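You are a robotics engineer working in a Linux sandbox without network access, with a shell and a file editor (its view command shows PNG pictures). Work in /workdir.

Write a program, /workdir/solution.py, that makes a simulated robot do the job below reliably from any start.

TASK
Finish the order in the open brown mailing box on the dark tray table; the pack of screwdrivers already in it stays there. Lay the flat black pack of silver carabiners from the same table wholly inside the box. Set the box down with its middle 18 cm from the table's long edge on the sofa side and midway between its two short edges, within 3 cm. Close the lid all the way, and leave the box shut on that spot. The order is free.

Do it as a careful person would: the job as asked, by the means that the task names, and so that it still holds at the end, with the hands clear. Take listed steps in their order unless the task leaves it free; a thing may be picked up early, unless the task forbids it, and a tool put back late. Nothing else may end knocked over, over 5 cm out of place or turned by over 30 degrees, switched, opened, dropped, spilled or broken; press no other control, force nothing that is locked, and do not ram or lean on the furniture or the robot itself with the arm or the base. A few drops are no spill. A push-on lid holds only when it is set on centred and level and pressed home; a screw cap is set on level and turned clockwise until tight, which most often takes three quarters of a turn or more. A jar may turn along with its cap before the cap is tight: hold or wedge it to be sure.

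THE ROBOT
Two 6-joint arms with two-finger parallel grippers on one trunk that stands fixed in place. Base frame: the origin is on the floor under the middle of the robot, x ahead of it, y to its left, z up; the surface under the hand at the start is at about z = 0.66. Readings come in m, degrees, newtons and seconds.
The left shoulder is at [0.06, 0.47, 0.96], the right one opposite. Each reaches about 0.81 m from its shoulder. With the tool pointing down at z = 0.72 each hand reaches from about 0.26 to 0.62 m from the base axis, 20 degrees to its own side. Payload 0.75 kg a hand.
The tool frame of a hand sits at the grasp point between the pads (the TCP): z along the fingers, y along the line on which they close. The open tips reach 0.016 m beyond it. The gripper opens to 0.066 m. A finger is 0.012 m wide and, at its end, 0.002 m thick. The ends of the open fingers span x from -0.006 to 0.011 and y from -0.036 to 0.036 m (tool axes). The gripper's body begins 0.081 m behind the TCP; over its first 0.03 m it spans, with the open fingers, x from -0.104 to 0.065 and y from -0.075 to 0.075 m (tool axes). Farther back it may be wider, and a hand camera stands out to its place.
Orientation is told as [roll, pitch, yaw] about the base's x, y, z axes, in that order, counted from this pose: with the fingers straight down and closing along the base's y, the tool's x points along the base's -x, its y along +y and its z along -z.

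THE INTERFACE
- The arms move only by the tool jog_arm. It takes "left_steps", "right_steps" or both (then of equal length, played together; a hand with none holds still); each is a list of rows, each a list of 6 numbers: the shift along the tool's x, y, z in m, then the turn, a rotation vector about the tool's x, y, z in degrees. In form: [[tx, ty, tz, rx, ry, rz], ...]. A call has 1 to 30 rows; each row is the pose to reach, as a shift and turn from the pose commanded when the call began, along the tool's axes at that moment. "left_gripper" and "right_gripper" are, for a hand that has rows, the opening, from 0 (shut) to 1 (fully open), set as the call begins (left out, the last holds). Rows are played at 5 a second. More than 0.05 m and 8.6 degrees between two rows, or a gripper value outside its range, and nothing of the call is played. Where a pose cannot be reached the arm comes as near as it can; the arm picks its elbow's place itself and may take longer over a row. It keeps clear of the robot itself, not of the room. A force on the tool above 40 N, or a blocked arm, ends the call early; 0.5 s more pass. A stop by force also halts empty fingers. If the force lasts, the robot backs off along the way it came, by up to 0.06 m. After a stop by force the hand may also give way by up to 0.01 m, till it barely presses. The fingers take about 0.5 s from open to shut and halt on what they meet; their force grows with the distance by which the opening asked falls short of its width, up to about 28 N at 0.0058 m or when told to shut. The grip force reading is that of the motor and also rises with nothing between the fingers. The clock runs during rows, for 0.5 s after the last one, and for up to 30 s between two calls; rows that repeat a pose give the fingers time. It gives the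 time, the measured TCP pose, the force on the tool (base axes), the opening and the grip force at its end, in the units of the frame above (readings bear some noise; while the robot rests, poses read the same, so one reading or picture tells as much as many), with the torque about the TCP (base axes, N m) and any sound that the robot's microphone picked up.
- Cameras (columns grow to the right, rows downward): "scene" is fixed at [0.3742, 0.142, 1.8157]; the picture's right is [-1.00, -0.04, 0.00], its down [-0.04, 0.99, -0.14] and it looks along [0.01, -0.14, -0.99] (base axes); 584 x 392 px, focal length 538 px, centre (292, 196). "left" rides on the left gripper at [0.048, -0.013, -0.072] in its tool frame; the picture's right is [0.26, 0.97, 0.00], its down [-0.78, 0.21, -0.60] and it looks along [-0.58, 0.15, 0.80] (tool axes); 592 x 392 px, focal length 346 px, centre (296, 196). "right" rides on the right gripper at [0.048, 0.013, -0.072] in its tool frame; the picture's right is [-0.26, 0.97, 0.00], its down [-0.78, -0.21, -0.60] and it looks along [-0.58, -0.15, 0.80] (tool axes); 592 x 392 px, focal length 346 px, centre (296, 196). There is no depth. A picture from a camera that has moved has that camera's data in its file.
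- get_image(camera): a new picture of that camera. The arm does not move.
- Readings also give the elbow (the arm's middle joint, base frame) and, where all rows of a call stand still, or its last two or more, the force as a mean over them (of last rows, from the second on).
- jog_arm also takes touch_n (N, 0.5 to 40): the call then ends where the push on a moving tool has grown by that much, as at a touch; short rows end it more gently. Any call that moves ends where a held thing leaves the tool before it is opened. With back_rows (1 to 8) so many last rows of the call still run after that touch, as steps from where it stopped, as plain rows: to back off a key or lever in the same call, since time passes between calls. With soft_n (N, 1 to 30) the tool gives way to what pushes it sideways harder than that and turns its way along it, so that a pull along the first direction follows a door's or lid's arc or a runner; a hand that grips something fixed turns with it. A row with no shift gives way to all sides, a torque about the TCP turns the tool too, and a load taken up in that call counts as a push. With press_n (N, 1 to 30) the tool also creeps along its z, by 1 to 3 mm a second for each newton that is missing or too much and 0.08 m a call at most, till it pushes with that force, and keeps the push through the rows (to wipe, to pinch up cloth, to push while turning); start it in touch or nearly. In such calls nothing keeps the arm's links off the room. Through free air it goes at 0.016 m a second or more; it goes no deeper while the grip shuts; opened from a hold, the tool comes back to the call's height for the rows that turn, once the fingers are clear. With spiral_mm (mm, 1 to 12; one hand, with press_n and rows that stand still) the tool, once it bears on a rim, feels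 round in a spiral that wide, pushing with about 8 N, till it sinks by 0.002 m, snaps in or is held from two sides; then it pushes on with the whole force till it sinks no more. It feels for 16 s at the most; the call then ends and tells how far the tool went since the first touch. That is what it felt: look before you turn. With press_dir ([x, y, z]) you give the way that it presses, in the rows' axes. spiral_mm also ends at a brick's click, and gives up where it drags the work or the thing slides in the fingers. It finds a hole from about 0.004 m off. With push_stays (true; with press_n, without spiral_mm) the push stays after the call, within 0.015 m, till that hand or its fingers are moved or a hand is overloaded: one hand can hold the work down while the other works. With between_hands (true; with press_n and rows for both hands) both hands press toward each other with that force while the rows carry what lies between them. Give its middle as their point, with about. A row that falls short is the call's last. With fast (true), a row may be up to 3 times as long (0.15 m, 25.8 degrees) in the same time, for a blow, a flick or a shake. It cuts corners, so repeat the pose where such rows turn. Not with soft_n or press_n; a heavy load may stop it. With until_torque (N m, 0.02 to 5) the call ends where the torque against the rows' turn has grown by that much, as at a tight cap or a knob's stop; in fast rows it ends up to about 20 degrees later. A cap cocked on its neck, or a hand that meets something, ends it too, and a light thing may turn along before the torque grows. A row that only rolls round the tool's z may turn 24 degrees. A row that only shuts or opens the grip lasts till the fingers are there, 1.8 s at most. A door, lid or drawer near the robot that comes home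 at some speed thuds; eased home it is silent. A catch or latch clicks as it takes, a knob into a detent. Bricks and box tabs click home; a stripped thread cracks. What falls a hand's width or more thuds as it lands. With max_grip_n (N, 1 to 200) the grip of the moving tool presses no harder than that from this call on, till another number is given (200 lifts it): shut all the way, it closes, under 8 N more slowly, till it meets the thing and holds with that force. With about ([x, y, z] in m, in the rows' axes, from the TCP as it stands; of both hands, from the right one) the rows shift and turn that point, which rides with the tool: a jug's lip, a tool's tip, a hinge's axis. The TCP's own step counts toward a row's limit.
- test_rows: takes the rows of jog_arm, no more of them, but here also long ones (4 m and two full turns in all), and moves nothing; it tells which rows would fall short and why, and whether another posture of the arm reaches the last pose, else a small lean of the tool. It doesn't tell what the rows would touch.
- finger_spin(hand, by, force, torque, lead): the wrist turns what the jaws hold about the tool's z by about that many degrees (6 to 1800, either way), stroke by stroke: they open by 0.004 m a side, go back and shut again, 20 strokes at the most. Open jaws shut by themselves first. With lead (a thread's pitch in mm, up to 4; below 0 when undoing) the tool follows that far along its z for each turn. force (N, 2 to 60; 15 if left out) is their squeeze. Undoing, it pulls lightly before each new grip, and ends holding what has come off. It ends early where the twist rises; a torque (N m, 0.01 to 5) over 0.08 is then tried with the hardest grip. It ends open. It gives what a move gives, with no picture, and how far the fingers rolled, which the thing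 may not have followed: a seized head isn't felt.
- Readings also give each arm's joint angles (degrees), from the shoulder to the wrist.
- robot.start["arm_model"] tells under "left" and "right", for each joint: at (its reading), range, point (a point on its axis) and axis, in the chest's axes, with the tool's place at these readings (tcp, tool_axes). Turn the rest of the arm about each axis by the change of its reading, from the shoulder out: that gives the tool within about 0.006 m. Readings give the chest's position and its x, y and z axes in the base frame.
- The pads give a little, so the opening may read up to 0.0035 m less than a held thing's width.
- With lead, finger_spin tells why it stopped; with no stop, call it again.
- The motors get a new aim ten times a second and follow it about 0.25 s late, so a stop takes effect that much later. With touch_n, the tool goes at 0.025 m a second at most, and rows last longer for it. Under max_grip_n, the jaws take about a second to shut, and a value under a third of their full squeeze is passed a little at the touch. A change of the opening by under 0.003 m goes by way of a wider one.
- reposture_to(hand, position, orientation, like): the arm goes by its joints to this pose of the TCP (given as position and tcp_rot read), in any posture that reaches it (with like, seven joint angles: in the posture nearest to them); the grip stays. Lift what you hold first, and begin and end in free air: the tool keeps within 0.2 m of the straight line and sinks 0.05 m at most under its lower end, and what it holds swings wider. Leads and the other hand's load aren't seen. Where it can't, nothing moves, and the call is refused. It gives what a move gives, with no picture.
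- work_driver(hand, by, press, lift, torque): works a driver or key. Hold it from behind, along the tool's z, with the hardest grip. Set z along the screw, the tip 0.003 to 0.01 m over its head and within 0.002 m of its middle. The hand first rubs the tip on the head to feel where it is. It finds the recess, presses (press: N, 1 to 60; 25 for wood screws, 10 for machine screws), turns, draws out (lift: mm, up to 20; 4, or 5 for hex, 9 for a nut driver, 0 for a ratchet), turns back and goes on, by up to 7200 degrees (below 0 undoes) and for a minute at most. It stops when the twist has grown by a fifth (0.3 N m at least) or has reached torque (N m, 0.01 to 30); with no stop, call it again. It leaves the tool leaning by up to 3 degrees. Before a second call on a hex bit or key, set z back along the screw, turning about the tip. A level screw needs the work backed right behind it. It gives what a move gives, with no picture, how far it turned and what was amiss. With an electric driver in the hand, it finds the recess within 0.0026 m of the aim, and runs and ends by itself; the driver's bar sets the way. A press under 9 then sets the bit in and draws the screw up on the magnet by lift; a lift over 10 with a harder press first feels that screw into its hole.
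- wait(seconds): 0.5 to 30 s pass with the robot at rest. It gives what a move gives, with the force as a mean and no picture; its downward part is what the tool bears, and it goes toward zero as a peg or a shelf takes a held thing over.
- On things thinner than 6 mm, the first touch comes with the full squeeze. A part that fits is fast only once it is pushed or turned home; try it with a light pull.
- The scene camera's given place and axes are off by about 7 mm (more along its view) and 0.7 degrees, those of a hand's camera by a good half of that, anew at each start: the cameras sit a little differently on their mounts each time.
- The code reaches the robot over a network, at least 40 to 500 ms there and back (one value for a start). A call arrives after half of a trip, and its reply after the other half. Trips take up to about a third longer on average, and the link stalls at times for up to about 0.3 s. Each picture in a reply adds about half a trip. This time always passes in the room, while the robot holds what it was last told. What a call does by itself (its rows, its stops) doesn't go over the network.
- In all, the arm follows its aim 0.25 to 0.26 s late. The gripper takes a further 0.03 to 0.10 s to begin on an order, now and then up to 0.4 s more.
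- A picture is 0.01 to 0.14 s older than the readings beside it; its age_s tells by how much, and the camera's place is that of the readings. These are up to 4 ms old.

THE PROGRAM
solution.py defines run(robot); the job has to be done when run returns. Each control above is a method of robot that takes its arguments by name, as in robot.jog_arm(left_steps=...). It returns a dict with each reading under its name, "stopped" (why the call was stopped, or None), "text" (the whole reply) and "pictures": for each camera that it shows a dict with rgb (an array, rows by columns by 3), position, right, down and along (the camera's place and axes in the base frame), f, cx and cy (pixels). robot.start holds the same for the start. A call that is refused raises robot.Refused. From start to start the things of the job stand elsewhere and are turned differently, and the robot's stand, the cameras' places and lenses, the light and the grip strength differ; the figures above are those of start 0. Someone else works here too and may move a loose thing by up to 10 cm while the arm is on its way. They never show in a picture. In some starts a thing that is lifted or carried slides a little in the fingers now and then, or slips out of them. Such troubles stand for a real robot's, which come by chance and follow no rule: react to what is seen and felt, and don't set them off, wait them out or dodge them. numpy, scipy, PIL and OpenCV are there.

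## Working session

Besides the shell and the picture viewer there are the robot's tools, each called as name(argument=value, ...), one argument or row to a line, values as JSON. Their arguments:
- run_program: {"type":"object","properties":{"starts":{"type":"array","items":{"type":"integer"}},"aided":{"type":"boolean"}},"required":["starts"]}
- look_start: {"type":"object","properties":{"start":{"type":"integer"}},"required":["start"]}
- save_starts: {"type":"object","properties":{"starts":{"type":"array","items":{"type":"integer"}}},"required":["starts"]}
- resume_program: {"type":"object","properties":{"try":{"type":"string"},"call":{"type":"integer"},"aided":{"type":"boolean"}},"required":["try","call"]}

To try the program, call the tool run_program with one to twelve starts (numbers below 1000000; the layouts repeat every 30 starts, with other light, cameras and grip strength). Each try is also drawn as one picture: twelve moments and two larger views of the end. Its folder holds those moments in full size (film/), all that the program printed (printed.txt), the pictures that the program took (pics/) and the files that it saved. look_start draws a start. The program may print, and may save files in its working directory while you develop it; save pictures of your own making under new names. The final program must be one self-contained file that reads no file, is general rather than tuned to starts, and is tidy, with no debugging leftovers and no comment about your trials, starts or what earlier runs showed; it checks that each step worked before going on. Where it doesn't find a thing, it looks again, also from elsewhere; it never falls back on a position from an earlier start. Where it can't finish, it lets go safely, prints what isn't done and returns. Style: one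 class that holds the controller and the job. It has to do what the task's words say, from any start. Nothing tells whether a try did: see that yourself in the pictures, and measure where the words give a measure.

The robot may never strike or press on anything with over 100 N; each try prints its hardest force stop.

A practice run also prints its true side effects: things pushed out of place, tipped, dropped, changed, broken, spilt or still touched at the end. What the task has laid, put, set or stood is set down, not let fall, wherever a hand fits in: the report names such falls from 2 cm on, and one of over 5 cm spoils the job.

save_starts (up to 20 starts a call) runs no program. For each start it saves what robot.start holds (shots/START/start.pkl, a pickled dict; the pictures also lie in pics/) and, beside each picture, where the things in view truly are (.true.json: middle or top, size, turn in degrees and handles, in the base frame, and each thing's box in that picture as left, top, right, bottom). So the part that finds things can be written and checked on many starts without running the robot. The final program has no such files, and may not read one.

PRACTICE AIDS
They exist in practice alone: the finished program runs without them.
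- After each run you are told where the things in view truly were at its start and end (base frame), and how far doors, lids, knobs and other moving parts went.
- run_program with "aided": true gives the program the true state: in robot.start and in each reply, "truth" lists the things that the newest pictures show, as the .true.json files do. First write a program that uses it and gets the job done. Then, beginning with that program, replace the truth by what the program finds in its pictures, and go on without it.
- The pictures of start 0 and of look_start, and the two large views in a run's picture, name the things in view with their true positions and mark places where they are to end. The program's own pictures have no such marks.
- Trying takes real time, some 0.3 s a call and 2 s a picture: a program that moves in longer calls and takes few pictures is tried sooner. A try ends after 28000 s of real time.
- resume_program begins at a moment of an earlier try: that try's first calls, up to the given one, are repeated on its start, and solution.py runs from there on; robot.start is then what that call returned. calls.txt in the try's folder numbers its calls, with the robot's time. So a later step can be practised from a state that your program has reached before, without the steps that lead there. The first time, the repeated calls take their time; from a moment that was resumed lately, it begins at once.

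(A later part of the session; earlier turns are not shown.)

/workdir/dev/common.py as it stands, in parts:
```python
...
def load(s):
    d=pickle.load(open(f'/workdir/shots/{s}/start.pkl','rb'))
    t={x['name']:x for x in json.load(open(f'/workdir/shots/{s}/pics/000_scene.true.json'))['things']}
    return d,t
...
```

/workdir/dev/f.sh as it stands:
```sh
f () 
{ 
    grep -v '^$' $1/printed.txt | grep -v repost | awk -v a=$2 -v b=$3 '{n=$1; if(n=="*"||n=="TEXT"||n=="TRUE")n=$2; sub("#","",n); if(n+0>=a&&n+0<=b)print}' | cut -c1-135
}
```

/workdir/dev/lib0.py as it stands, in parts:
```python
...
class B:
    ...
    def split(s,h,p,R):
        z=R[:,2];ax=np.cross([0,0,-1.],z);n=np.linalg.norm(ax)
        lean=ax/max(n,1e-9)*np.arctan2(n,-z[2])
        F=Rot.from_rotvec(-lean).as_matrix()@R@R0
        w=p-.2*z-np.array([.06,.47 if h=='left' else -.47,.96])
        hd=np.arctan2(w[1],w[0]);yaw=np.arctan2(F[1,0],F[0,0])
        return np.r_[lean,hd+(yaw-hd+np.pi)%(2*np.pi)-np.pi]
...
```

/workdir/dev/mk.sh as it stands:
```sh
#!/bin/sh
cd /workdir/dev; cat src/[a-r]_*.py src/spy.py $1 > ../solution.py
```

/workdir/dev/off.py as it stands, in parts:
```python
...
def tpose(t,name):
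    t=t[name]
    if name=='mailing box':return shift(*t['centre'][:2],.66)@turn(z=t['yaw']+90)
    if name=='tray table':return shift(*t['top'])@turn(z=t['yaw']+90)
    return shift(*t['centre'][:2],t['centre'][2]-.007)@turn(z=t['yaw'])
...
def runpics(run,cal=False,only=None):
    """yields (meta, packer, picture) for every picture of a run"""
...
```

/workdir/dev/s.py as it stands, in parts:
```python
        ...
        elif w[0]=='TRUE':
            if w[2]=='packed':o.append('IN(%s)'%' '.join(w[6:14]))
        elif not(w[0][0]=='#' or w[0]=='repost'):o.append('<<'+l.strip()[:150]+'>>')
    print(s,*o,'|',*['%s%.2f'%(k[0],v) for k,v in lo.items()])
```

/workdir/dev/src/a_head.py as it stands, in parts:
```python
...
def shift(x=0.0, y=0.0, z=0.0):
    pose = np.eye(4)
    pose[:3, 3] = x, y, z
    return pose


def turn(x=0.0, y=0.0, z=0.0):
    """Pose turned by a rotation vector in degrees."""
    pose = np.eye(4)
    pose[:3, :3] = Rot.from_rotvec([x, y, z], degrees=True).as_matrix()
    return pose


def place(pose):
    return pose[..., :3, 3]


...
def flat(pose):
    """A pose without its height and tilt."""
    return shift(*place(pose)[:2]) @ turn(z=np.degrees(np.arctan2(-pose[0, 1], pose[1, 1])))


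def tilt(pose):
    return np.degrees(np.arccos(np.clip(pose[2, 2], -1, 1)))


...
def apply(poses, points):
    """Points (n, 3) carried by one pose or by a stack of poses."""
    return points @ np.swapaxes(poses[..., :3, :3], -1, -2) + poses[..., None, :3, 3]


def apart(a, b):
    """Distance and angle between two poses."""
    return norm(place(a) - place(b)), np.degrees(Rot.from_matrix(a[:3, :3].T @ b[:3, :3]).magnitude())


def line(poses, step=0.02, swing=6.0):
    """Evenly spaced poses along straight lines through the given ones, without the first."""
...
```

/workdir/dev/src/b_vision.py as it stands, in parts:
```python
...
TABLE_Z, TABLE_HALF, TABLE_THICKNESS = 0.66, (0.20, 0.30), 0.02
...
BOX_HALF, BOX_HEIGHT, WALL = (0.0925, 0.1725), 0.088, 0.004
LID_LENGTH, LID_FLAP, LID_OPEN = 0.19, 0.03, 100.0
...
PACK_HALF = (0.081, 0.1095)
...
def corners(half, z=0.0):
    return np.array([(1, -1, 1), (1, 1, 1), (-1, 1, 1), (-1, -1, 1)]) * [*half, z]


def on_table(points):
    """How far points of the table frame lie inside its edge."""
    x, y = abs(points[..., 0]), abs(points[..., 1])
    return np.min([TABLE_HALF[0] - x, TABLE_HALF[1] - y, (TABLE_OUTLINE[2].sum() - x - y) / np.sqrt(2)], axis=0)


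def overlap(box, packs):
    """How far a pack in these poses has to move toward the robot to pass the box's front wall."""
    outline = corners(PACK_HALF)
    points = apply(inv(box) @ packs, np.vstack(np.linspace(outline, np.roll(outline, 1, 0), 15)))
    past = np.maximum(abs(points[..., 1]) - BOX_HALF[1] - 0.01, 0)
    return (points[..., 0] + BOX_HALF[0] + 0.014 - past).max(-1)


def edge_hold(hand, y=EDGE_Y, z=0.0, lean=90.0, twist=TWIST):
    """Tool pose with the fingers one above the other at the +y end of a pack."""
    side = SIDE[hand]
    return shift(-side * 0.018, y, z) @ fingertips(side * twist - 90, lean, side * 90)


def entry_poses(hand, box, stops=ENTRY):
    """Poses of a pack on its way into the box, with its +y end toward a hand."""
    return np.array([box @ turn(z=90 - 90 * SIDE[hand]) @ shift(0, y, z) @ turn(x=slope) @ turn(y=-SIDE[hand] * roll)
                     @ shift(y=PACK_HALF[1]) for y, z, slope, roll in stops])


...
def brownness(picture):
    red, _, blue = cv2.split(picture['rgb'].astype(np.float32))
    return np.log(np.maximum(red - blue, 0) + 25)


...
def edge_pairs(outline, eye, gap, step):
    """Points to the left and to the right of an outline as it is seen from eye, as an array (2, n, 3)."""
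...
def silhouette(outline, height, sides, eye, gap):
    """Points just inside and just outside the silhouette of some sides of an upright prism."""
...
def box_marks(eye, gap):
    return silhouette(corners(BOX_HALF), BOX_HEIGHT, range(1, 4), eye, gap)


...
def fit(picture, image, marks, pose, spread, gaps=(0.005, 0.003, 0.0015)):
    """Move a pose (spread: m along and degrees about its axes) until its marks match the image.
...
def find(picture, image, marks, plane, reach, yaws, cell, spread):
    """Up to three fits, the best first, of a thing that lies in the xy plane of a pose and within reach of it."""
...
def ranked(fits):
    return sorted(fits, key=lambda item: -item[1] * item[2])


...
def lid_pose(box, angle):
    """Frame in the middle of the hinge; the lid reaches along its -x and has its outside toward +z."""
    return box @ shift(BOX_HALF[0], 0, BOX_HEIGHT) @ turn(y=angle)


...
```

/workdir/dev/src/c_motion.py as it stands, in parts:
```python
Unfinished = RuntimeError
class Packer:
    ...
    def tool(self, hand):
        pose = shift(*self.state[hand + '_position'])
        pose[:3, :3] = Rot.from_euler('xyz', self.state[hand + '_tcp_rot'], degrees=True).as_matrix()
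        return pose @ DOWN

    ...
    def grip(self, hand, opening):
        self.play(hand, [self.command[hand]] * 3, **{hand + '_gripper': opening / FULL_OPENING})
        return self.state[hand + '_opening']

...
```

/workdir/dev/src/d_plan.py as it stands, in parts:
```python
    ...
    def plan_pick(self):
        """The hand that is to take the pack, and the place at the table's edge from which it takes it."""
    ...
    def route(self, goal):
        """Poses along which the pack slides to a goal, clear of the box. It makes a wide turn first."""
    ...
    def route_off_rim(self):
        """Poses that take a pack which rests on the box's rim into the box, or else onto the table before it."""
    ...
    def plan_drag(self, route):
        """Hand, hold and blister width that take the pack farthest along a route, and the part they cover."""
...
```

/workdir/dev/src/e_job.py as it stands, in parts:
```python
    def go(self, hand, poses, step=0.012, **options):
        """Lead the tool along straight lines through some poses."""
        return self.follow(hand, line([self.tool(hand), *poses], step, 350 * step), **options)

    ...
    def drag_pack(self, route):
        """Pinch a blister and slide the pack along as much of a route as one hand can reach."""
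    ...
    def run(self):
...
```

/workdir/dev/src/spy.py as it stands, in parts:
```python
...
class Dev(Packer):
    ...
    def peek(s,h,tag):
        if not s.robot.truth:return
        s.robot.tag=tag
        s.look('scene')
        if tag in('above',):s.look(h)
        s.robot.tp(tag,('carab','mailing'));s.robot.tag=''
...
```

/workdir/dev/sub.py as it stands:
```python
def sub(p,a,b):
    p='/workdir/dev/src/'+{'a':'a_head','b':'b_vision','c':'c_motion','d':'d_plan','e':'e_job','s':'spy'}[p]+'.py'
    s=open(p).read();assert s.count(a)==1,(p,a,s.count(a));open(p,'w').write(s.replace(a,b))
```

run_program(
  starts=[11,41,18,22,23,24,15,21],
  aided=true,
)

```text
start 11: the program ran to its end; ended at 340 s after 140 calls; force stops 0; side effects: none; picture: runs/025_start11/film.png
truly, at the start (base frame, m): carabiner pack middle [0.276, 0.165, 0.667], turned -132.0 degrees; mailing box middle [0.325, 0.407, 0.704], turned -45.0 degrees; tray table top [0.252, 0.323, 0.66], turned -45.0 degrees; mailing box lid middle [0.403, 0.485, 0.855], turned to 100.0 degrees (shut 0.0, open 100.0); tape measure card middle [0.548, -0.689, 0.806], turned -45.0 degrees; tape measure middle [0.514, -0.722, 0.822], turned -45.0 degrees; tape measure middle [0.656, -0.581, 0.822], turned -45.0 degrees; tape measure card middle [0.689, -0.548, 0.806], turned -45.0 degrees
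truly, at the end (base frame, m): carabiner pack middle [0.302, 0.301, 0.699], turned -135.0 degrees; mailing box middle [0.262, 0.346, 0.704], turned -45.0 degrees; mailing box lid middle [0.251, 0.335, 0.748], turned to -0.0 degrees (shut 0.0, open 100.0); jar lid middle [0.375, -0.862, 1.008], turned -45.0 degrees; blue-cord bungee jar handle middle [0.39, -0.877, 1.018], turned to -0.0 degrees (shut 0.0, open 100.0); blue-cord bungee jar middle [0.375, -0.862, 0.907], turned -45.0 degrees; strapped blue-cord bungee bundle middle [0.375, -0.862, 0.894], turned 43.0 degrees
truly, parts that move: mailing box lid turns from 0 (shut) to 100 (open) degrees: 100 at the start, -0 to 100 on the way, -0 at the end; blue-cord bungee jar handle turns from 0 (shut) to 100 (open) degrees: -0 at the start, -0 to -0 on the way, -0 at the end

start 41: the program ran to its end; ended at 49 s after 21 calls; force stops 0; side effects: none; picture: runs/025_start41/film.png
truly, at the start (base frame, m): carabiner pack middle [0.276, 0.165, 0.667], turned -132.0 degrees; mailing box middle [0.325, 0.407, 0.704], turned -45.0 degrees; tray table top [0.252, 0.323, 0.66], turned -45.0 degrees; mailing box lid middle [0.403, 0.485, 0.855], turned to 100.0 degrees (shut 0.0, open 100.0); tape measure card middle [0.548, -0.689, 0.806], turned -45.0 degrees; tape measure middle [0.514, -0.722, 0.822], turned -45.0 degrees; tape measure middle [0.656, -0.581, 0.822], turned -45.0 degrees; tape measure card middle [0.689, -0.548, 0.806], turned -45.0 degrees; screwdriver pack middle [0.324, 0.406, 0.678], turned 45.0 degrees
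truly, at the end (base frame, m): carabiner pack middle [0.207, 0.213, 0.667], turned -131.0 degrees; mailing box middle [0.325, 0.407, 0.704], turned -45.0 degrees; tray table top [0.252, 0.323, 0.66], turned -45.0 degrees; mailing box lid middle [0.403, 0.485, 0.855], turned to 100.0 degrees (shut 0.0, open 100.0); blue-cord bungee jar middle [0.375, -0.862, 0.907], turned -45.0 degrees; strapped blue-cord bungee bundle middle [0.375, -0.862, 0.894], turned 43.0 degrees; tape measure middle [0.514, -0.722, 0.822], turned -45.0 degrees
truly, parts that move: mailing box lid turns from 0 (shut) to 100 (open) degrees: 100 at the start, 100 to 100 on the way, 100 at the end

start 18: the program ran to its end; ended at 444 s after 162 calls; force stops 0; side effects: none; picture: runs/025_start18/film.png
truly, at the start (base frame, m): carabiner pack middle [0.334, -0.003, 0.667], turned -162.0 degrees; mailing box middle [0.577, 0.065, 0.704], turned -90.0 degrees; tray table top [0.457, 0.05, 0.66], turned -90.0 degrees; mailing box lid middle [0.687, 0.065, 0.855], turned to 100.0 degrees (shut 0.0, open 100.0)
truly, at the end (base frame, m): carabiner pack middle [0.476, -0.006, 0.698], turned 170.0 degrees; mailing box middle [0.47, -0.067, 0.704], turned -100.0 degrees; tray table top [0.457, 0.05, 0.66], turned -90.0 degrees; mailing box lid middle [0.578, -0.086, 0.855], turned to 100.0 degrees (shut 0.0, open 100.0)
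truly, parts that move: mailing box lid turns from 0 (shut) to 100 (open) degrees: 100 at the start, 100 to 100 on the way, 100 at the end

start 22: the program ran to its end; ended at 269 s after 95 calls; force stops 0; side effects: none; picture: runs/025_start22/film.png
truly, at the start (base frame, m): carabiner pack middle [0.303, -0.116, 0.667], turned -106.0 degrees; mailing box middle [0.536, -0.038, 0.704], turned -90.0 degrees; tray table top [0.407, -0.05, 0.66], turned -90.0 degrees; mailing box lid middle [0.646, -0.038, 0.855], turned to 100.0 degrees (shut 0.0, open 100.0); screwdriver pack middle [0.534, -0.038, 0.678], turned 0.0 degrees
truly, at the end (base frame, m): mailing box middle [0.43, -0.046, 0.704], turned -92.0 degrees; mailing box lid middle [0.415, -0.046, 0.748], turned to -0.0 degrees (shut 0.0, open 100.0)
truly, parts that move: mailing box lid turns from 0 (shut) to 100 (open) degrees: 100 at the start, -0 to 100 on the way, -0 at the end

start 23: the program ran to its end; ended at 249 s after 84 calls; force stops 0; side effects: none; picture: runs/025_start23/film.png
truly, at the start (base frame, m): carabiner pack middle [0.264, -0.093, 0.667], turned 179.0 degrees; mailing box middle [0.498, 0.012, 0.704], turned -90.0 degrees; tray table top [0.407, 0.0, 0.66], turned -90.0 degrees; mailing box lid middle [0.608, 0.012, 0.855], turned to 100.0 degrees (shut 0.0, open 100.0)
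truly, at the end (base frame, m): mailing box middle [0.42, 0.006, 0.704], turned -92.0 degrees; mailing box lid middle [0.405, 0.007, 0.748], turned to -0.0 degrees (shut 0.0, open 100.0)
truly, parts that move: mailing box lid turns from 0 (shut) to 100 (open) degrees: 100 at the start, -0 to 100 on the way, -0 at the end

start 24: the program ran to its end; ended at 295 s after 105 calls; force stops 0; side effects: none; picture: runs/025_start24/film.png
truly, at the start (base frame, m): carabiner pack middle [0.284, -0.096, 0.667], turned 86.0 degrees; mailing box middle [0.538, -0.02, 0.704], turned -90.0 degrees; tray table top [0.407, 0.0, 0.66], turned -90.0 degrees; mailing box lid middle [0.648, -0.02, 0.855], turned to 100.0 degrees (shut 0.0, open 100.0); screwdriver pack middle [0.536, -0.02, 0.678], turned 0.0 degrees
truly, at the end (base frame, m): mailing box middle [0.433, -0.006, 0.704], turned -91.0 degrees; mailing box lid middle [0.418, -0.005, 0.748], turned to -0.0 degrees (shut 0.0, open 100.0)
truly, parts that move: mailing box lid turns from 0 (shut) to 100 (open) degrees: 100 at the start, -0 to 100 on the way, -0 at the end

start 15: the program ran to its end; ended at 281 s after 93 calls; force stops 0; side effects: none; picture: runs/025_start15/film.png
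truly, at the start (base frame, m): carabiner pack middle [0.296, -0.099, 0.667], turned -176.0 degrees; mailing box middle [0.488, 0.005, 0.704], turned -90.0 degrees; tray table top [0.407, 0.0, 0.66], turned -90.0 degrees; mailing box lid middle [0.598, 0.005, 0.855], turned to 100.0 degrees (shut 0.0, open 100.0); screwdriver pack middle [0.486, 0.005, 0.678], turned 0.0 degrees
truly, at the end (base frame, m): mailing box middle [0.421, 0.002, 0.704], turned -91.0 degrees; mailing box lid middle [0.406, 0.002, 0.748], turned to -0.0 degrees (shut 0.0, open 100.0)
truly, parts that move: mailing box lid turns from 0 (shut) to 100 (open) degrees: 100 at the start, -0 to 100 on the way, -0 at the end

start 21: the program ran to its end; ended at 214 s after 82 calls; force stops 0; side effects: none; picture: runs/025_start21/film.png
truly, at the start (base frame, m): carabiner pack middle [0.281, -0.119, 0.667], turned 168.0 degrees; mailing box middle [0.497, -0.004, 0.704], turned -90.0 degrees; tray table top [0.407, 0.0, 0.66], turned -90.0 degrees; mailing box lid middle [0.607, -0.004, 0.855], turned to 100.0 degrees (shut 0.0, open 100.0)
truly, at the end (base frame, m): mailing box middle [0.438, -0.009, 0.704], turned -94.0 degrees; mailing box lid middle [0.423, -0.008, 0.748], turned to -0.0 degrees (shut 0.0, open 100.0)
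truly, parts that move: mailing box lid turns from 0 (shut) to 100 (open) degrees: 100 at the start, -0 to 100 on the way, -0 at the end
```

```bash
cd /workdir/dev; python3 s.py 025
```

```text
11 drag9:l2 o5 lay26:l Yl-100 lay37:l Xl+20 lay48:l o7 a a IN(-4. -59. 32. y-180 t 0 32. 45.) Xl-49 Yl-40 lid !113 thud p92 p93 Yl+133 Xl-56 | b0.57 p0.56 s0.51
15 drag9:r1 drag21:r3 o4 lay37:r o19 a IN(-3. 60. 31. y180 t 11 9. 68.) Xl-61 lid p96 p91 | b0.71 p0.55 s0.18
18 drag9:r1 o45 drag25:r2 o9 drag38:r4 o10 lay56:r Yl-120 lay67:r o17 a a IN(-6. 66. 37. y180 t 16 4. 83.) Xr-106 Yl+109 Yl+109 Yl+110 Yl+109 Yl+109 Yl+110 Yl+110 Yl+109 Yl+109 <<Stopped: the box would not go to its spot. Not done: close the lid; set the box on its spot; clear the hands.>> | b0.42 p0.58 s0.51
21 drag9:r1 o17 lay24:r o22 a a IN(1. 61. 31. y-180 t 11 8. 68.) Xr-73 lid p96 p93 | b0.87 p0.43 s0.45
22 drag9:r1 o24 drag21:r2 o20 lay40:r o36 a a IN(-6. 61. 32. y180 t 11 9. 69.) Xr-118 lid p92 p89 | b0.56 p0.52 s0.37
23 drag9:r1 o7 lay28:r o17 a IN(3. 61. 30. y180 t 11 8. 67.) Xl-72 lid p93 p92 | b0.85 p0.45 s0.55
24 drag9:r1 drag19:r3 o5 lay40:r o21 a IN(-5. 56. 32. y179 t 11 9. 69.) Xr-111 Yr+18 lid p95 p91 | b0.71 p0.50 s0.21
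41 drag9:l2 drag21:l79 <<Stopped: the carabiner pack is out of reach. Not done: lay the carabiners in the box; close the lid; set the box on its spot; clear the hands.>> | b0.65 p0.54 s0.11
```

```bash
cd /workdir/runs; . ../dev/f.sh; f 025_start18 9 39 | grep -v '#.*1.1 \]\| box ' | grep '^\*' | cut -c1-110; f 025_start18 88 106; f 025_start41 20 21; f 025_start11 50 82 | grep -v ' box '
```

```text
* 9 pack [0.334 -0.011 0.660 y-162 t0] 0.636 1.000 ERR [ 0. -8.  0.] yaw -0.5
* 9 step right [-0.110 -0.257 0.000 y-168 t0] [-0.116 -0.054 0.000 y-162 t0] 0.091 
* 9 drag 1.080 right [0.005 0.021 0.016 y-90 t180] 21 21 
* 13 sight [0.344 -0.009 0.658 y-156 t2] 0.578 0.576 right ERR [ 5. -6. -3.] yaw 6.4
* 17 sight [0.370 -0.036 0.656 y-154 t2] 0.613 0.407 right ERR [ 2. -5. -4.] yaw 6.9
* 19 offset [ 0.0383 -0.0238 -0.003 ] 
* 25 pack [0.367 -0.040 0.660 y-162 t0] 0.649 1.000 ERR [ 1. -8.  0.] yaw -0.8
* 25 step right [-0.110 -0.257 0.000 y-168 t0] [-0.083 -0.083 0.000 y-161 t0] 0.124 
* 25 drag 2.431 right [0.050 0.023 0.016 y90 t180] 18 18 
* 28 sight [0.354 -0.034 0.651 y-154 t2] 0.525 0.740 right ERR [ 2. -1. -6.] yaw 7.3
* 31 sight [0.362 -0.028 0.655 y-153 t2] 0.539 0.489 right ERR [ 2. -1. -4.] yaw 7.9
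* 33 offset [ 0.002   0.0076 -0.0041] 
* 38 pack [0.366 -0.040 0.660 y-162 t0] 0.649 1.000 ERR [ 0. -8.  0.] yaw -0.8
* 38 step right [-0.110 -0.257 0.000 y-168 t0] [-0.083 -0.083 0.000 y-161 t0] 0.124 
* 38 drag 3.985 right [-0.046 0.004 0.016 y90 t170] 18 18 
* 88 box [0.572 -0.064 0.660 y-2 t0] 0.421 1.000 ERR [-0. -5.  0.] yaw -0.2
* 89 pack [0.565 -0.002 0.709 y178 t13] 0.583 1.000 ERR [-3. -9. 12.] yaw -0.1
TRUE 89 packed pack in box [-6. 66. 37.] y180 t 16 [ 4. 83.] box [ 0.572 -0.059] -2 lid 100.0
* 89 error [-0.1056  0.1018] 
* 89 shove 0.452 right 0 -0.106 
  #92 t249 right to [ 0.528 -0.064  0.799] err mm [-0.8  2.9  2.3] 0.1 deg F [-10.1, -12.1, 4.0] op 0.066 
* 93 box [0.572 -0.064 0.660 y-2 t0] 0.488 0.624 ERR [ 0. -5.  0.] yaw -0.1
  #94 t254 right to [ 0.528 -0.064  0.739] err mm [2.1 1.2 6.5] 0.7 deg F [-5.8, -5.4, 4.9] op 0.066 
  #95 t259 right to [ 0.392 -0.058  0.739] err mm [ 5.8 -0.2  5.7] 0.6 deg F [15.1, 17.8, -5.1] op 0.066 
  #96 t261 right to [ 0.41  -0.059  0.805] err mm [ 2.1  1.2 -0.9] 0.3 deg F [-2.8, -2.7, -8.1] op 0.066 
  #97 t268 right to [ 0.24 -0.5   1.1 ] err mm [-0.6 -0.8  1.3] 0.6 deg F [10.3, -0.2, 8.1] op 0.066 
* 99 box [0.470 -0.069 0.660 y-10 t0] 0.420 1.000 ERR [-0. -2.  0.] yaw -0.2
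* 99 error [-0.0192  0.1095] 
* 99 shove 0.166 left 1 0.109 
  #101 t278 left to [0.471 0.057 0.799] err mm [ 1.5 -1.7  4.5] 0.7 deg F [3.4, -3.3, 5.3] op 0.066 
* 102 box [0.480 -0.010 0.660 y-10 t0] 0.517 0.692 ERR [10. 57.  0.] yaw -0.3
  #104 t287 left to [0.24 0.5  1.1 ] err mm [-2.1 -1.6  1.6] 0.4 deg F [9.6, 0.3, 6.8] op 0.066 
* 106 box [0.470 -0.069 0.660 y-10 t0] 0.419 1.000 ERR [-0. -2.  0.] yaw -0.2
* 106 error [-0.0192  0.1095] 
* 106 shove 0.166 left 1 0.109 
* 20 box [0.320 0.402 0.660 y46 t0] 0.654 0.915 ERR [-5. -5.  0.] yaw 0.5
* 21 pack [0.200 0.213 0.620 y-132 t4] 0.540 0.936 ERR [ -7.   0. -40.] yaw -0.8
* 21 step right [-0.125 -0.226 0.000 y147 t0] [-0.110 -0.041 0.000 y-177 t0] 0.078 
* 21 drag 78.661 left [-0.046 0.007 0.016 y90 t160] 9 31 
  #50 t113 right to [ 0.342 -0.055  0.77 ] err mm [-0.5 -0.3 -3.9] 0.4 deg F [-8.3, -7.9, 8.1] op 0.0659 
* 51 sight [0.329 0.081 0.664 y-168 t2] 0.565 0.655 right ERR [ 8. -2. -0.] yaw -1.1
* 52 offset [ 0.0014 -0.0067  0.0011] 
  #53 t118 right to [ 0.327 -0.002  0.671] err mm [ 1.2 -0.6  0.7] 0.6 deg F [-6.0, -7.8, 9.9] op 0.0659 
  #54 t120 right to [0.327 0.    0.697] err mm [-3.6 -3.7 -7.6] 1.2 deg F [5.8, 5.3, -15.6] op 0.0659 
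  #55 t123 right to [0.326 0.003 0.727] err mm [-3.  -1.  -2.6] 0.5 deg F [5.7, 6.7, -13.7] op 0.0024 
  #56 t125 right to [0.323 0.002 0.864] err mm [ -3.1  -3.7 -10.7] 1.6 deg F [9.2, 9.3, -13.1] op 0.0014 
  #57 t127 right to [0.322 0.05  0.86 ] err mm [-0.9 -1.3 -5.7] 0.9 deg F [-5.6, -8.7, 7.4] op 0.0014 
  #59 t132 left to [0.325 0.287 0.97 ] err mm [-0.3  0.7  0. ] 0.2 deg F [0.7, 2.3, 7.5] op 0.0654 
* 60 sight [0.344 0.136 0.860 y179 t6] 0.541 0.715 left ERR [13.  2.  6.] yaw 0.5
  #61 t137 left to [0.327 0.221 0.861] err mm [0.7 0.  1.1] 0.5 deg F [-5.3, 2.2, -9.8] op 0.0654 
  #65 t143 right to [ 0.305 -0.028  0.856] err mm [1.9 1.7 6. ] 1.0 deg F [5.8, 8.8, -11.9] op 0.0656 
  #67 t152 right to [ 0.24 -0.5   1.1 ] err mm [-1.8  1.4  2.3] 0.3 deg F [1.8, 0.0, -4.9] op 0.0656 
  #68 t154 left to [0.387 0.372 0.894] err mm [ 0.2  0.4 -1.2] 0.5 deg F [9.3, 1.6, -16.2] op 0.0131 
* 69 sight [0.441 0.338 0.866 y-153 t44] 0.510 0.824 scene ERR [ 1.  5. 10.] yaw -2.6
* 69 aim [0.006 0.020 0.000 y4 t0] [0.001 -0.019 0.000 y-3 t0] 
  #70 t157 left to [0.402 0.361 0.894] err mm [-3.2 -0.7 -4.4] 0.7 deg F [-9.2, 0.3, 4.8] op 0.013 
* 71 sight [0.451 0.325 0.850 y-154 t42] 0.542 0.824 scene ERR [ 2.  8. -1.] yaw -0.3
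* 71 aim [-0.001 0.004 0.000 y-0 t0] [-0.001 -0.021 0.000 y-4 t0] 
  #72 t163 left to [0.416 0.339 0.801] err mm [4.7 2.7 2.7] 1.0 deg F [-6.8, 3.6, 5.4] op 0.013 
  #73 t165 left to [0.419 0.335 0.765] err mm [ 3.  -1.6  4.6] 0.9 deg F [-4.5, 2.5, 13.7] op 0.0131 
  #76 t171 left to [0.388 0.376 0.73 ] err mm [ 1.2 -0.4  0.8] 1.1 deg F [6.1, -1.8, -14.7] op 0.0659 
  #77 t174 left to [0.381 0.382 0.819] err mm [ 0.8 -0.4  2. ] 1.2 deg F [11.5, -1.7, -7.6] op 0.0659 
  #78 t179 left to [0.24 0.5  1.1 ] err mm [-0.5 -9.5 -1.6] 2.7 deg F [3.3, -1.8, -7.5] op 0.0659 
* 81 pack [0.462 0.302 0.676 y-138 t8] 0.640 1.000 ERR [  3.   7. -16.] yaw 0.5
* 81 error [-0.0492 -0.0325] 
* 81 shove 0.005 left 0 -0.049 
```

```bash
cd /workdir/runs; . ../dev/f.sh; f 025_start18 32 36 | grep '#'; cd ../dev; cat > w2.py <<'E'
from off import *
import os
from multiprocessing import Pool
S=[]
for r in sorted(glob.glob('../runs/02[345]_*')):
  if '024_start11' in r:continue
  last=None;k=0;L=[]
  for m,b,p in runpics(r,only=lambda m:m['cam']=='scene' and m.get('fits') and m['fits'][0][0]=='box'):
    t=m['truth'];T=tpose(t,'mailing box');op=t['mailing box lid']['now']>50;f=m['fits'][0][1]
    key=(place(T).round(3).tolist(),op,round(f[2],1))
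    if key!=last and op:L.append([r[8:],m['n'],p,T,m['box'],f])
    last=key
  off=np.median([place(x[5][0]-x[3]) for x in L],0)
  for x in sorted(L,key=lambda x:x[5][1]*x[5][2])[:2]+L[:1]:x[3]=shift(*off)@x[3];S.append(x)
def m1(eye,gap):
    rim=corners(np.subtract(BOX_HALF,WALL),BOX_HEIGHT)[[1,2,3,0]]
    flap=apply(lid_pose(np.eye(4),LID_OPEN)@shift(-LID_LENGTH,0,-LID_FLAP/2)@turn(y=-90),corners((LID_FLAP/2,BOX_HALF[1]-WALL)))[[0,1,2,3,0]]
    inner=edge_pairs(rim,eye,gap,.008);inner[0]=edge_pairs(rim,eye,WALL/2,.008)[0]
    return np.hstack([box_marks(eye,gap),inner,edge_pairs(flap,eye,gap,.02)])
def m2(eye,gap):
    rim=corners(np.subtract(BOX_HALF,WALL/2),BOX_HEIGHT)[[1,2,3,0]]
    c=edge_pairs(rim,eye,0,.008)[0];a,b=edge_pairs(rim,eye,gap+WALL/2,.008)
    return np.hstack([box_marks(eye,gap),[c,a],[c,b]])
def green(p):return np.log(p['rgb'][...,1].astype(np.float32)+15)
def tan(p):
    r,g,b=cv2.split(p['rgb'].astype(np.float32));return np.log(np.clip(r-b,0,1.3*b)+20)
V=[(box_marks,brownness),(box_marks,tan),(m1,tan),(m2,tan)]
def job(x):
    r,n,p,T,B,f=x;o=[]
    for marks,im in V:
        I=im(p);sp=(.008,.008,0,0,0,2)
        F=[fit(p,I,marks,B,sp,(.008,.004,.002)),*find(p,I,marks,B,.16,range(-30,31,3),.003,sp)]
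        good=ranked([q for q in F if apart(q[0],T)[0]<.012]) or [(np.eye(4),0,0)];bad=ranked([q for q in F if apart(q[0],T)[0]>=.012]) or [(0,0,0)]
        o.append((apart(good[0][0],T)[0]*1000,good[0][1],bad[0][1]*bad[0][2]/max(good[0][1]*good[0][2],1e-3)))
    return o
cv2.setNumThreads(0)
R=np.array(Pool(2).map(job,S));print(len(R))
for i in range(len(V)):print(i,'err',np.percentile(R[:,i,0],[50,95,100]),'score',np.percentile(R[:,i,1],[0,5,50]),'rival',np.sort(R[:,i,2])[-5:])
E
OMP_NUM_THREADS=1 OPENBLAS_NUM_THREADS=1 timeout 560 python3 w2.py
```

```text
  #32 t85 right to [ 0.328 -0.07   0.689] err mm [0.4 2.6 0.5] 0.3 deg F [-10.8, -15.2, 7.0] op 0.042 
  #33 t86 right to [ 0.328 -0.07   0.689] err mm [ 0.6 -0.4 -0.9] 0.2 deg F [7.3, 13.4, -9.8] op 0.042 
  #34 t88 right to [ 0.329 -0.07   0.728] err mm [1.  0.3 1.1] 0.3 deg F [9.6, 16.0, -9.3] op 0.042 
  #35 t95 right to [ 0.24 -0.5   1.1 ] err mm [-1.6 -0.1  3.4] 0.4 deg F [11.1, -1.2, 7.0] op 0.042 
92
0 err [  1.218 854.068 891.952] score [0.   0.   0.77] rival [794.047 803.369 803.369 843.015 843.015]
1 err [  1.804 854.068 891.952] score [0.    0.    0.899] rival [931.176 938.917 938.917 945.396 945.396]
2 err [  4.813 854.068 891.952] score [0.    0.    0.455] rival [608.966 613.453 613.453 616.99  616.99 ]
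3 err [  1.782 854.068 891.952] score [0.    0.    0.749] rival [766.341 801.3   801.3   837.62  837.62 ]
```

```bash
cd /workdir/dev; sed -i 's/for x in sorted(L,key=lambda x:x\[5\]\[1\]\*x\[5\]\[2\])\[:2\]+L\[:1\]/for x in sorted(L[1:],key=lambda x:x[5][1]*x[5][2])[:3]+L[:1]/' w2.py; OMP_NUM_THREADS=1 OPENBLAS_NUM_THREADS=1 timeout 570 python3 w2.py
```

```text
102
0 err [  0.532   2.645 813.215] score [0.    0.555 0.789] rival [  0.78    0.881   0.96  356.659 357.633]
1 err [1.184 4.946 8.856] score [0.559 0.657 0.921] rival [0.752 0.783 0.853 0.863 0.928]
2 err [  3.455  10.318 836.301] score [0.    0.289 0.476] rival [  1.079 249.685 337.019 359.459 438.873]
3 err [1.333 4.999 8.237] score [0.497 0.522 0.773] rival [0.694 0.721 0.722 0.723 0.748]
```

```bash
cd /workdir/dev; python3 - <<'E'
from sub import sub
sub('b','''def box_marks(eye, gap):
    return silhouette(corners(BOX_HALF), BOX_HEIGHT, range(1, 4), eye, gap)
''','''def wall_marks(eye, gap):
    return silhouette(corners(BOX_HALF), BOX_HEIGHT, range(1, 4), eye, gap)


def box_marks(eye, gap):
    rim = np.roll(corners(np.subtract(BOX_HALF, WALL / 2), BOX_HEIGHT), -1, 0)
    middle = edge_pairs(rim, eye, 0, 0.008)[0]
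    return np.hstack([wall_marks(eye, gap), *[[middle, side] for side in edge_pairs(rim, eye, gap + WALL / 2, 0.008)]])
''')
sub('b',"(brownness(picture) + light) / 2, box_marks,","(brownness(picture) + light) / 2, wall_marks,")
sub('b','''def colourfulness''','''def cardboard(picture):
    """Like brownness, but lower for a deep orange such as the floor's."""
    red, _, blue = cv2.split(picture['rgb'].astype(np.float32))
    return np.log(np.clip(red - blue, 0, 1.3 * blue) + 20)


def colourfulness''')
E
cat > w3.py <<'E'
from off import *
from multiprocessing import Pool
S=[]
for r in sorted(glob.glob('../runs/02[345]_*')):
  if '024_start11' in r:continue
  L={}
  for m,b,p in runpics(r,only=lambda m:m['cam']=='scene' and m.get('fits') and m['fits'][0][0]=='box' and m['fits'][0][1][2]>.85):
    t=m['truth'];L[t['mailing box lid']['now']>50]=(r[8:],p,m)
  if len(L)==2:S.append(L)
def job(L):
    o=[]
    for op,marks,im in((1,wall_marks,brownness),(1,box_marks,cardboard),(0,shut_box_marks,brownness),(0,shut_box_marks,cardboard)):
        r,p,m=L[op];q=fit(p,im(p),marks,m['fits'][0][1][0],(.008,.008,0,0,0,2),(.008,.004,.002))
        T=inv(tpose(m['truth'],'tray table'))@tpose(m['truth'],'mailing box')
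        o.append([*(place(inv(m['table'])@q[0]-T)[:2]*1000),q[1]])
    return o
cv2.setNumThreads(0)
R=np.array(Pool(2).map(job,S));print(len(R))
for i in range(4):print(i,R[:,i].mean(0),R[:,i].std(0),R[:,i].min(0),R[:,i].max(0))
print([(L[1][0],r[1].round(1)) for L,r in zip(S,R) if norm(r[1,:2])>6])
E
OMP_NUM_THREADS=1 OPENBLAS_NUM_THREADS=1 python3 w3.py
```

```text
26
0 [1.107 0.145 0.784] [3.03  2.038 0.087] [-3.617 -6.694  0.568] [7.263 4.147 0.893]
1 [2.089 0.463 0.769] [2.748 2.262 0.101] [-2.106 -8.855  0.519] [7.078 3.155 0.925]
2 [1.853 0.817 0.738] [4.112 2.287 0.093] [-5.207 -6.06   0.546] [9.876 4.732 0.895]
3 [1.571 1.071 0.866] [3.659 1.752 0.099] [-4.763 -2.005  0.631] [8.245 4.724 0.984]
[('023_start10', array([6.9, 1.4, 0.7])), ('024_start16', array([7.1, 0.9, 0.8])), ('024_start43', array([ 6.5, -0.1,  0.7])), ('025_start11', array([-1.7, -8.9,  0.6]))]
```

```bash
cd /workdir/dev; python3 - <<'E'
from sub import sub
sub('e',"image, spread = brownness(picture), (0.008","image, spread = cardboard(picture), (0.008")
sub('e',"if score < 0.33 or share","if score < 0.36 or share")
sub('e',"np.linspace(accuracy, 0.023, 10)","np.linspace(accuracy, 0.021, 10)")
sub('e',"if norm(self.offset[hand] - known) > 0.02:","if min(norm(self.offset[hand]), norm(self.offset[hand] - known)) > 0.02:")
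sub('e','''        self.pack = pose
        return True
''','''        if pose[2, 3] < TABLE_Z + 0.025 and tilt(pose) < 12 and overlap(self.box, pose) < 0.04:
            pose = shift(z=TABLE_Z) @ flat(shift(*onto_table(picture, pose)) @ pose)
        self.pack = pose
        return True
''')
sub('e','''        view = place(table[0]) - picture['position']
        error = view * (TABLE_Z - table[0][2, 3]) / view[2]
''','''        error = onto_table(picture, table[0])
''')
sub('b','''def platform_shift''','''def onto_table(picture, pose):
    """The shift along the line of sight that brings a pose to the table's height."""
    view = place(pose) - picture['position']
    return view * (TABLE_Z - pose[2, 3]) / view[2]


def platform_shift''')
sub('e','''        if self.pack[2, 3] > TABLE_Z + 0.025 or tilt(self.pack) > 12:
            return self.drag_pack(self.route_off_rim())
        self.pack = shift(z=TABLE_Z) @ flat(self.pack)
''','''        if self.pack[2, 3] > TABLE_Z + 0.025 or tilt(self.pack) > 12:
            return self.drag_pack(self.route_off_rim())
''')
sub('b','''# The blisters by which it can be slid: x, y and width.
HOOKS = ((0.005, 0.018, 0.031), (-0.046, 0.004, 0.036), (0.0497, 0.026, 0.027))''','''# Where it can be taken to slide it: x, y and width of a blister to pinch, or no width for a flat place to press on.
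HOOKS = ((0.005, 0.018, 0.031), (-0.046, 0.004, 0.036), (0.0497, 0.026, 0.027),
         (-0.05, 0.08, 0), (0.05, 0.08, 0), (0.04, -0.06, 0))''')
sub('d','''            doubt = sum((hand == other) + (width == size) for other, size in self.missed)
''','''            doubt = sum((hand == other) + (width == size) for other, size in self.missed) + 7 * (width == 0)
''')
sub('d','''            plans.append((cost, hand, hold, width, route[:count]))''','''            plans.append((cost, hand, hold, width, route[:count] if width else shift(z=-0.004) @ route[:min(count, 6)]))''')
E
cat > j2.py <<'E'
class Drop(Dev):
    done=False
    def align(s,hand,flip):
        if not s.done:
            s.done=True
            f=np.random.default_rng(int(abs(s.robot.start['left_position'][0])*1e4)).uniform(.1,1.15);print('DROP',round(f,2))
            P=line([s.tool(hand),entry_poses(hand,s.box)[0]@edge_hold(hand)],.01,3)
            s.go(hand,[P[min(len(P)-1,int(f*len(P)))]],.02);s.grip(hand,.03);s.grip(hand,0);s.peek('scene','dropped')
        return super().align(hand,flip)
    def move_box(s,*a):raise Unfinished('test over')
def experiment(r): Drop(r).run()
E
sed -i "s/if w\[2\]=='packed':o.append('IN(%s)'%/if w[2] in('packed','dropped'):o.append(w[2][:2]+'(%s)'%/" s.py; sed -i "s/l.strip()\[:150\]/l.strip()[:55 if w[0]=='Stopped:' else 150]/" s.py
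cat > /tmp/a.py <<'E'
import sys;sys.path.insert(0,'/workdir/dev')
from off import *
rng=np.random.default_rng(0);bad=0;n=0;C=[]
for s in list(range(30))*2+[11]*10:
    d,t=load(s);b=Packer(types.SimpleNamespace(start=d));b.table,b.box,P=[tpose(t,n) for n in('tray table','mailing box','carabiner pack')]
    while 1:
        a=rng.uniform(0,7);b.pack=shift(*rng.uniform(.04,.1)*np.array([np.cos(a),np.sin(a)]))@P
        if overlap(b.box,b.pack)<.012 and on_table(apply(inv(b.table)@b.pack,corners(PACK_HALF))).min()>min(-.03,on_table(apply(inv(b.table)@P,corners(PACK_HALF))).min()):break
    p0=place(b.pack);o=[];b.note=lambda t,*a:o.append((round(a[0],1),a[1][0],round(a[2][1,3],2),a[3],a[4]))
    try:
      for i in range(5):
        h,E=b.plan_pick();r=b.route(E);p=b.plan_drag(r);b.pack=p[3][-1]
        if len(p[3])==len(r):break
    except Exception as e:o.append((99,str(e)))
    if max(x[0] for x in o)>6 or len(o)>2:print(s,p0,str(o).replace('np.float64',''))
E
python3 /tmp/a.py; ./mk.sh j2.py
```

```text
11 [0.184 0.202 0.66 ] [((14.1), 'l', (0.08), 6, 32), ((10.5), 'l', (0.08), 6, 19), ((1.6), 'l', (0.01), 13, 13)]
11 [0.214 0.179 0.66 ] [((8.7), 'l', (0.08), 6, 29), ((8.6), 'l', (0.08), 6, 16), ((1.4), 'l', (0.01), 10, 10)]
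11 [0.236 0.227 0.66 ] [((7.9), 'l', (0.01), 6, 31), ((2.7), 'l', (0.01), 18, 18)]
11 [0.199 0.215 0.66 ] [((12.2), 'l', (0.08), 6, 32), ((9.4), 'l', (0.08), 6, 19), ((1.4), 'l', (0.01), 13, 13)]
11 [0.216 0.157 0.66 ] [((8.6), 'l', (0.08), 6, 27), ((5.8), 'l', (0.01), 14, 14)]
```

run_program(
  starts=[31,33,34,37,39,40,47,49,56,58],
  aided=true,
)

```text
start 31: the program ran to its end; ended at 179 s after 59 calls; force stops 0; side effects: carabiner pack on the floor; picture: runs/026_start31/film.png
truly, at the start (base frame, m): carabiner pack middle [0.299, -0.149, 0.667], turned -177.0 degrees; mailing box middle [0.496, 0.016, 0.704], turned -90.0 degrees; tray table top [0.407, 0.0, 0.66], turned -90.0 degrees; mailing box lid middle [0.606, 0.016, 0.855], turned to 100.0 degrees (shut 0.0, open 100.0); screwdriver pack middle [0.494, 0.016, 0.678], turned 0.0 degrees
truly, at the end (base frame, m): carabiner pack middle [0.294, -0.33, 0.007], turned 79.0 degrees; mailing box middle [0.496, 0.016, 0.704], turned -90.0 degrees; tray table top [0.407, 0.0, 0.66], turned -90.0 degrees; mailing box lid middle [0.606, 0.016, 0.855], turned to 100.0 degrees (shut 0.0, open 100.0)
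truly, parts that move: mailing box lid turns from 0 (shut) to 100 (open) degrees: 100 at the start, 100 to 100 on the way, 100 at the end

start 33: the program ran to its end; ended at 178 s after 79 calls; force stops 0; side effects: none; picture: runs/026_start33/film.png
truly, at the start (base frame, m): carabiner pack middle [0.295, -0.072, 0.667], turned -14.0 degrees; mailing box middle [0.53, 0.03, 0.704], turned -90.0 degrees; tray table top [0.407, 0.05, 0.66], turned -90.0 degrees; mailing box lid middle [0.64, 0.03, 0.855], turned to 100.0 degrees (shut 0.0, open 100.0); screwdriver pack middle [0.528, 0.03, 0.678], turned 0.0 degrees
truly, at the end (base frame, m): carabiner pack middle [0.528, -0.03, 0.699], turned 0.0 degrees; mailing box middle [0.53, 0.03, 0.704], turned -90.0 degrees; tray table top [0.407, 0.05, 0.66], turned -90.0 degrees; mailing box lid middle [0.64, 0.03, 0.855], turned to 100.0 degrees (shut 0.0, open 100.0)
truly, parts that move: mailing box lid turns from 0 (shut) to 100 (open) degrees: 100 at the start, 100 to 100 on the way, 100 at the end

start 34: the program ran to its end; ended at 210 s after 80 calls; force stops 0; side effects: none; picture: runs/026_start34/film.png
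truly, at the start (base frame, m): carabiner pack middle [0.285, 0.056, 0.667], turned -12.0 degrees; mailing box middle [0.493, -0.004, 0.704], turned -90.0 degrees; tray table top [0.407, 0.0, 0.66], turned -90.0 degrees; mailing box lid middle [0.603, -0.004, 0.855], turned to 100.0 degrees (shut 0.0, open 100.0); screwdriver pack middle [0.491, -0.004, 0.678], turned 0.0 degrees
truly, at the end (base frame, m): carabiner pack middle [0.495, -0.064, 0.699], turned 0.0 degrees; mailing box middle [0.493, -0.004, 0.704], turned -90.0 degrees; tray table top [0.407, 0.0, 0.66], turned -90.0 degrees; mailing box lid middle [0.603, -0.004, 0.855], turned to 100.0 degrees (shut 0.0, open 100.0)
truly, parts that move: mailing box lid turns from 0 (shut) to 100 (open) degrees: 100 at the start, 100 to 100 on the way, 100 at the end

start 37: the program ran to its end; ended at 193 s after 67 calls; force stops 0; side effects: none; picture: runs/026_start37/film.png
truly, at the start (base frame, m): carabiner pack middle [0.288, -0.07, 0.667], turned 167.0 degrees; mailing box middle [0.514, -0.033, 0.704], turned -90.0 degrees; tray table top [0.407, -0.05, 0.66], turned -90.0 degrees; mailing box lid middle [0.624, -0.033, 0.855], turned to 100.0 degrees (shut 0.0, open 100.0); screwdriver pack middle [0.512, -0.033, 0.678], turned 0.0 degrees
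truly, at the end (base frame, m): carabiner pack middle [0.52, 0.059, 0.704], turned -179.0 degrees; mailing box middle [0.523, -0.007, 0.704], turned -89.0 degrees; tray table top [0.407, -0.05, 0.66], turned -90.0 degrees; mailing box lid middle [0.633, -0.006, 0.855], turned to 100.0 degrees (shut 0.0, open 100.0)
truly, parts that move: mailing box lid turns from 0 (shut) to 100 (open) degrees: 100 at the start, 100 to 100 on the way, 100 at the end

start 39: the program ran to its end; ended at 159 s after 58 calls; force stops 0; side effects: carabiner pack was dropped, not set down; carabiner pack was let fall 11 cm into its place; picture: runs/026_start39/film.png
truly, at the start (base frame, m): carabiner pack middle [0.313, -0.047, 0.667], turned -179.0 degrees; mailing box middle [0.528, -0.042, 0.704], turned -90.0 degrees; tray table top [0.457, -0.05, 0.66], turned -90.0 degrees; mailing box lid middle [0.638, -0.042, 0.855], turned to 100.0 degrees (shut 0.0, open 100.0); screwdriver pack middle [0.526, -0.042, 0.678], turned 0.0 degrees
truly, at the end (base frame, m): carabiner pack middle [0.539, -0.078, 0.699], turned -180.0 degrees; mailing box middle [0.531, -0.042, 0.704], turned -90.0 degrees; tray table top [0.457, -0.05, 0.66], turned -90.0 degrees; mailing box lid middle [0.641, -0.042, 0.855], turned to 100.0 degrees (shut 0.0, open 100.0)
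truly, parts that move: mailing box lid turns from 0 (shut) to 100 (open) degrees: 100 at the start, 100 to 100 on the way, 100 at the end

start 40: the program ran to its end; ended at 173 s after 68 calls; force stops 0; side effects: carabiner pack was dropped, not set down; carabiner pack was let fall 14 cm into its place; picture: runs/026_start40/film.png
truly, at the start (base frame, m): carabiner pack middle [0.301, -0.056, 0.667], turned -9.0 degrees; mailing box middle [0.506, 0.035, 0.704], turned -90.0 degrees; tray table top [0.407, 0.05, 0.66], turned -90.0 degrees; mailing box lid middle [0.616, 0.035, 0.855], turned to 100.0 degrees (shut 0.0, open 100.0); screwdriver pack middle [0.504, 0.035, 0.678], turned 0.0 degrees
truly, at the end (base frame, m): carabiner pack middle [0.512, 0.072, 0.699], turned -2.0 degrees; mailing box middle [0.507, 0.035, 0.704], turned -90.0 degrees; tray table top [0.407, 0.05, 0.66], turned -90.0 degrees; mailing box lid middle [0.617, 0.035, 0.855], turned to 100.0 degrees (shut 0.0, open 100.0)
truly, parts that move: mailing box lid turns from 0 (shut) to 100 (open) degrees: 100 at the start, 100 to 100 on the way, 100 at the end

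start 47: the program ran to its end; ended at 191 s after 81 calls; force stops 0; side effects: none; picture: runs/026_start47/film.png
truly, at the start (base frame, m): carabiner pack middle [0.314, -0.015, 0.667], turned -179.0 degrees; mailing box middle [0.505, 0.037, 0.704], turned -90.0 degrees; tray table top [0.407, 0.05, 0.66], turned -90.0 degrees; mailing box lid middle [0.615, 0.037, 0.855], turned to 100.0 degrees (shut 0.0, open 100.0); screwdriver pack middle [0.503, 0.037, 0.678], turned 0.0 degrees
truly, at the end (base frame, m): carabiner pack middle [0.506, 0.097, 0.698], turned 179.0 degrees; mailing box middle [0.505, 0.037, 0.704], turned -90.0 degrees; tray table top [0.407, 0.05, 0.66], turned -90.0 degrees; mailing box lid middle [0.615, 0.037, 0.855], turned to 100.0 degrees (shut 0.0, open 100.0)
truly, parts that move: mailing box lid turns from 0 (shut) to 100 (open) degrees: 100 at the start, 100 to 100 on the way, 100 at the end

start 49: the program ran to its end; ended at 97 s after 43 calls; force stops 0; side effects: carabiner pack was dropped, not set down; carabiner pack was let fall 15 cm into its place; picture: runs/026_start49/film.png
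truly, at the start (base frame, m): carabiner pack middle [0.34, -0.03, 0.667], turned 0.0 degrees; mailing box middle [0.536, 0.06, 0.704], turned -90.0 degrees; tray table top [0.457, 0.05, 0.66], turned -90.0 degrees; mailing box lid middle [0.646, 0.06, 0.855], turned to 100.0 degrees (shut 0.0, open 100.0); screwdriver pack middle [0.534, 0.06, 0.678], turned 0.0 degrees
truly, at the end (base frame, m): carabiner pack middle [0.543, 0.046, 0.699], turned 1.0 degrees; mailing box middle [0.538, 0.06, 0.704], turned -90.0 degrees; tray table top [0.457, 0.05, 0.66], turned -90.0 degrees; mailing box lid middle [0.648, 0.06, 0.855], turned to 100.0 degrees (shut 0.0, open 100.0)
truly, parts that move: mailing box lid turns from 0 (shut) to 100 (open) degrees: 100 at the start, 100 to 100 on the way, 100 at the end

start 56: the program ran to its end; ended at 168 s after 66 calls; force stops 0; side effects: none; picture: runs/026_start56/film.png
truly, at the start (base frame, m): carabiner pack middle [0.3, -0.056, 0.667], turned -3.0 degrees; mailing box middle [0.503, -0.015, 0.704], turned -90.0 degrees; tray table top [0.407, 0.0, 0.66], turned -90.0 degrees; mailing box lid middle [0.613, -0.015, 0.855], turned to 100.0 degrees (shut 0.0, open 100.0); screwdriver pack middle [0.501, -0.015, 0.678], turned 0.0 degrees
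truly, at the end (base frame, m): carabiner pack middle [0.51, 0.029, 0.699], turned 3.0 degrees; mailing box middle [0.508, -0.015, 0.704], turned -90.0 degrees; tray table top [0.407, 0.0, 0.66], turned -90.0 degrees; mailing box lid middle [0.618, -0.015, 0.855], turned to 100.0 degrees (shut 0.0, open 100.0)
truly, parts that move: mailing box lid turns from 0 (shut) to 100 (open) degrees: 100 at the start, 100 to 100 on the way, 100 at the end

start 58: the program ran to its end; ended at 100 s after 42 calls; force stops 0; side effects: none; picture: runs/026_start58/film.png
truly, at the start (base frame, m): carabiner pack middle [0.291, -0.02, 0.667], turned -15.0 degrees; mailing box middle [0.543, 0.039, 0.704], turned -90.0 degrees; tray table top [0.407, 0.05, 0.66], turned -90.0 degrees; mailing box lid middle [0.653, 0.039, 0.855], turned to 100.0 degrees (shut 0.0, open 100.0); screwdriver pack middle [0.541, 0.039, 0.678], turned 0.0 degrees
truly, at the end (base frame, m): carabiner pack middle [0.55, 0.016, 0.699], turned 1.0 degrees; mailing box middle [0.544, 0.039, 0.704], turned -90.0 degrees; tray table top [0.407, 0.05, 0.66], turned -90.0 degrees; mailing box lid middle [0.654, 0.039, 0.855], turned to 100.0 degrees (shut 0.0, open 100.0)
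truly, parts that move: mailing box lid turns from 0 (shut) to 100 (open) degrees: 100 at the start, 100 to 100 on the way, 100 at the end
```

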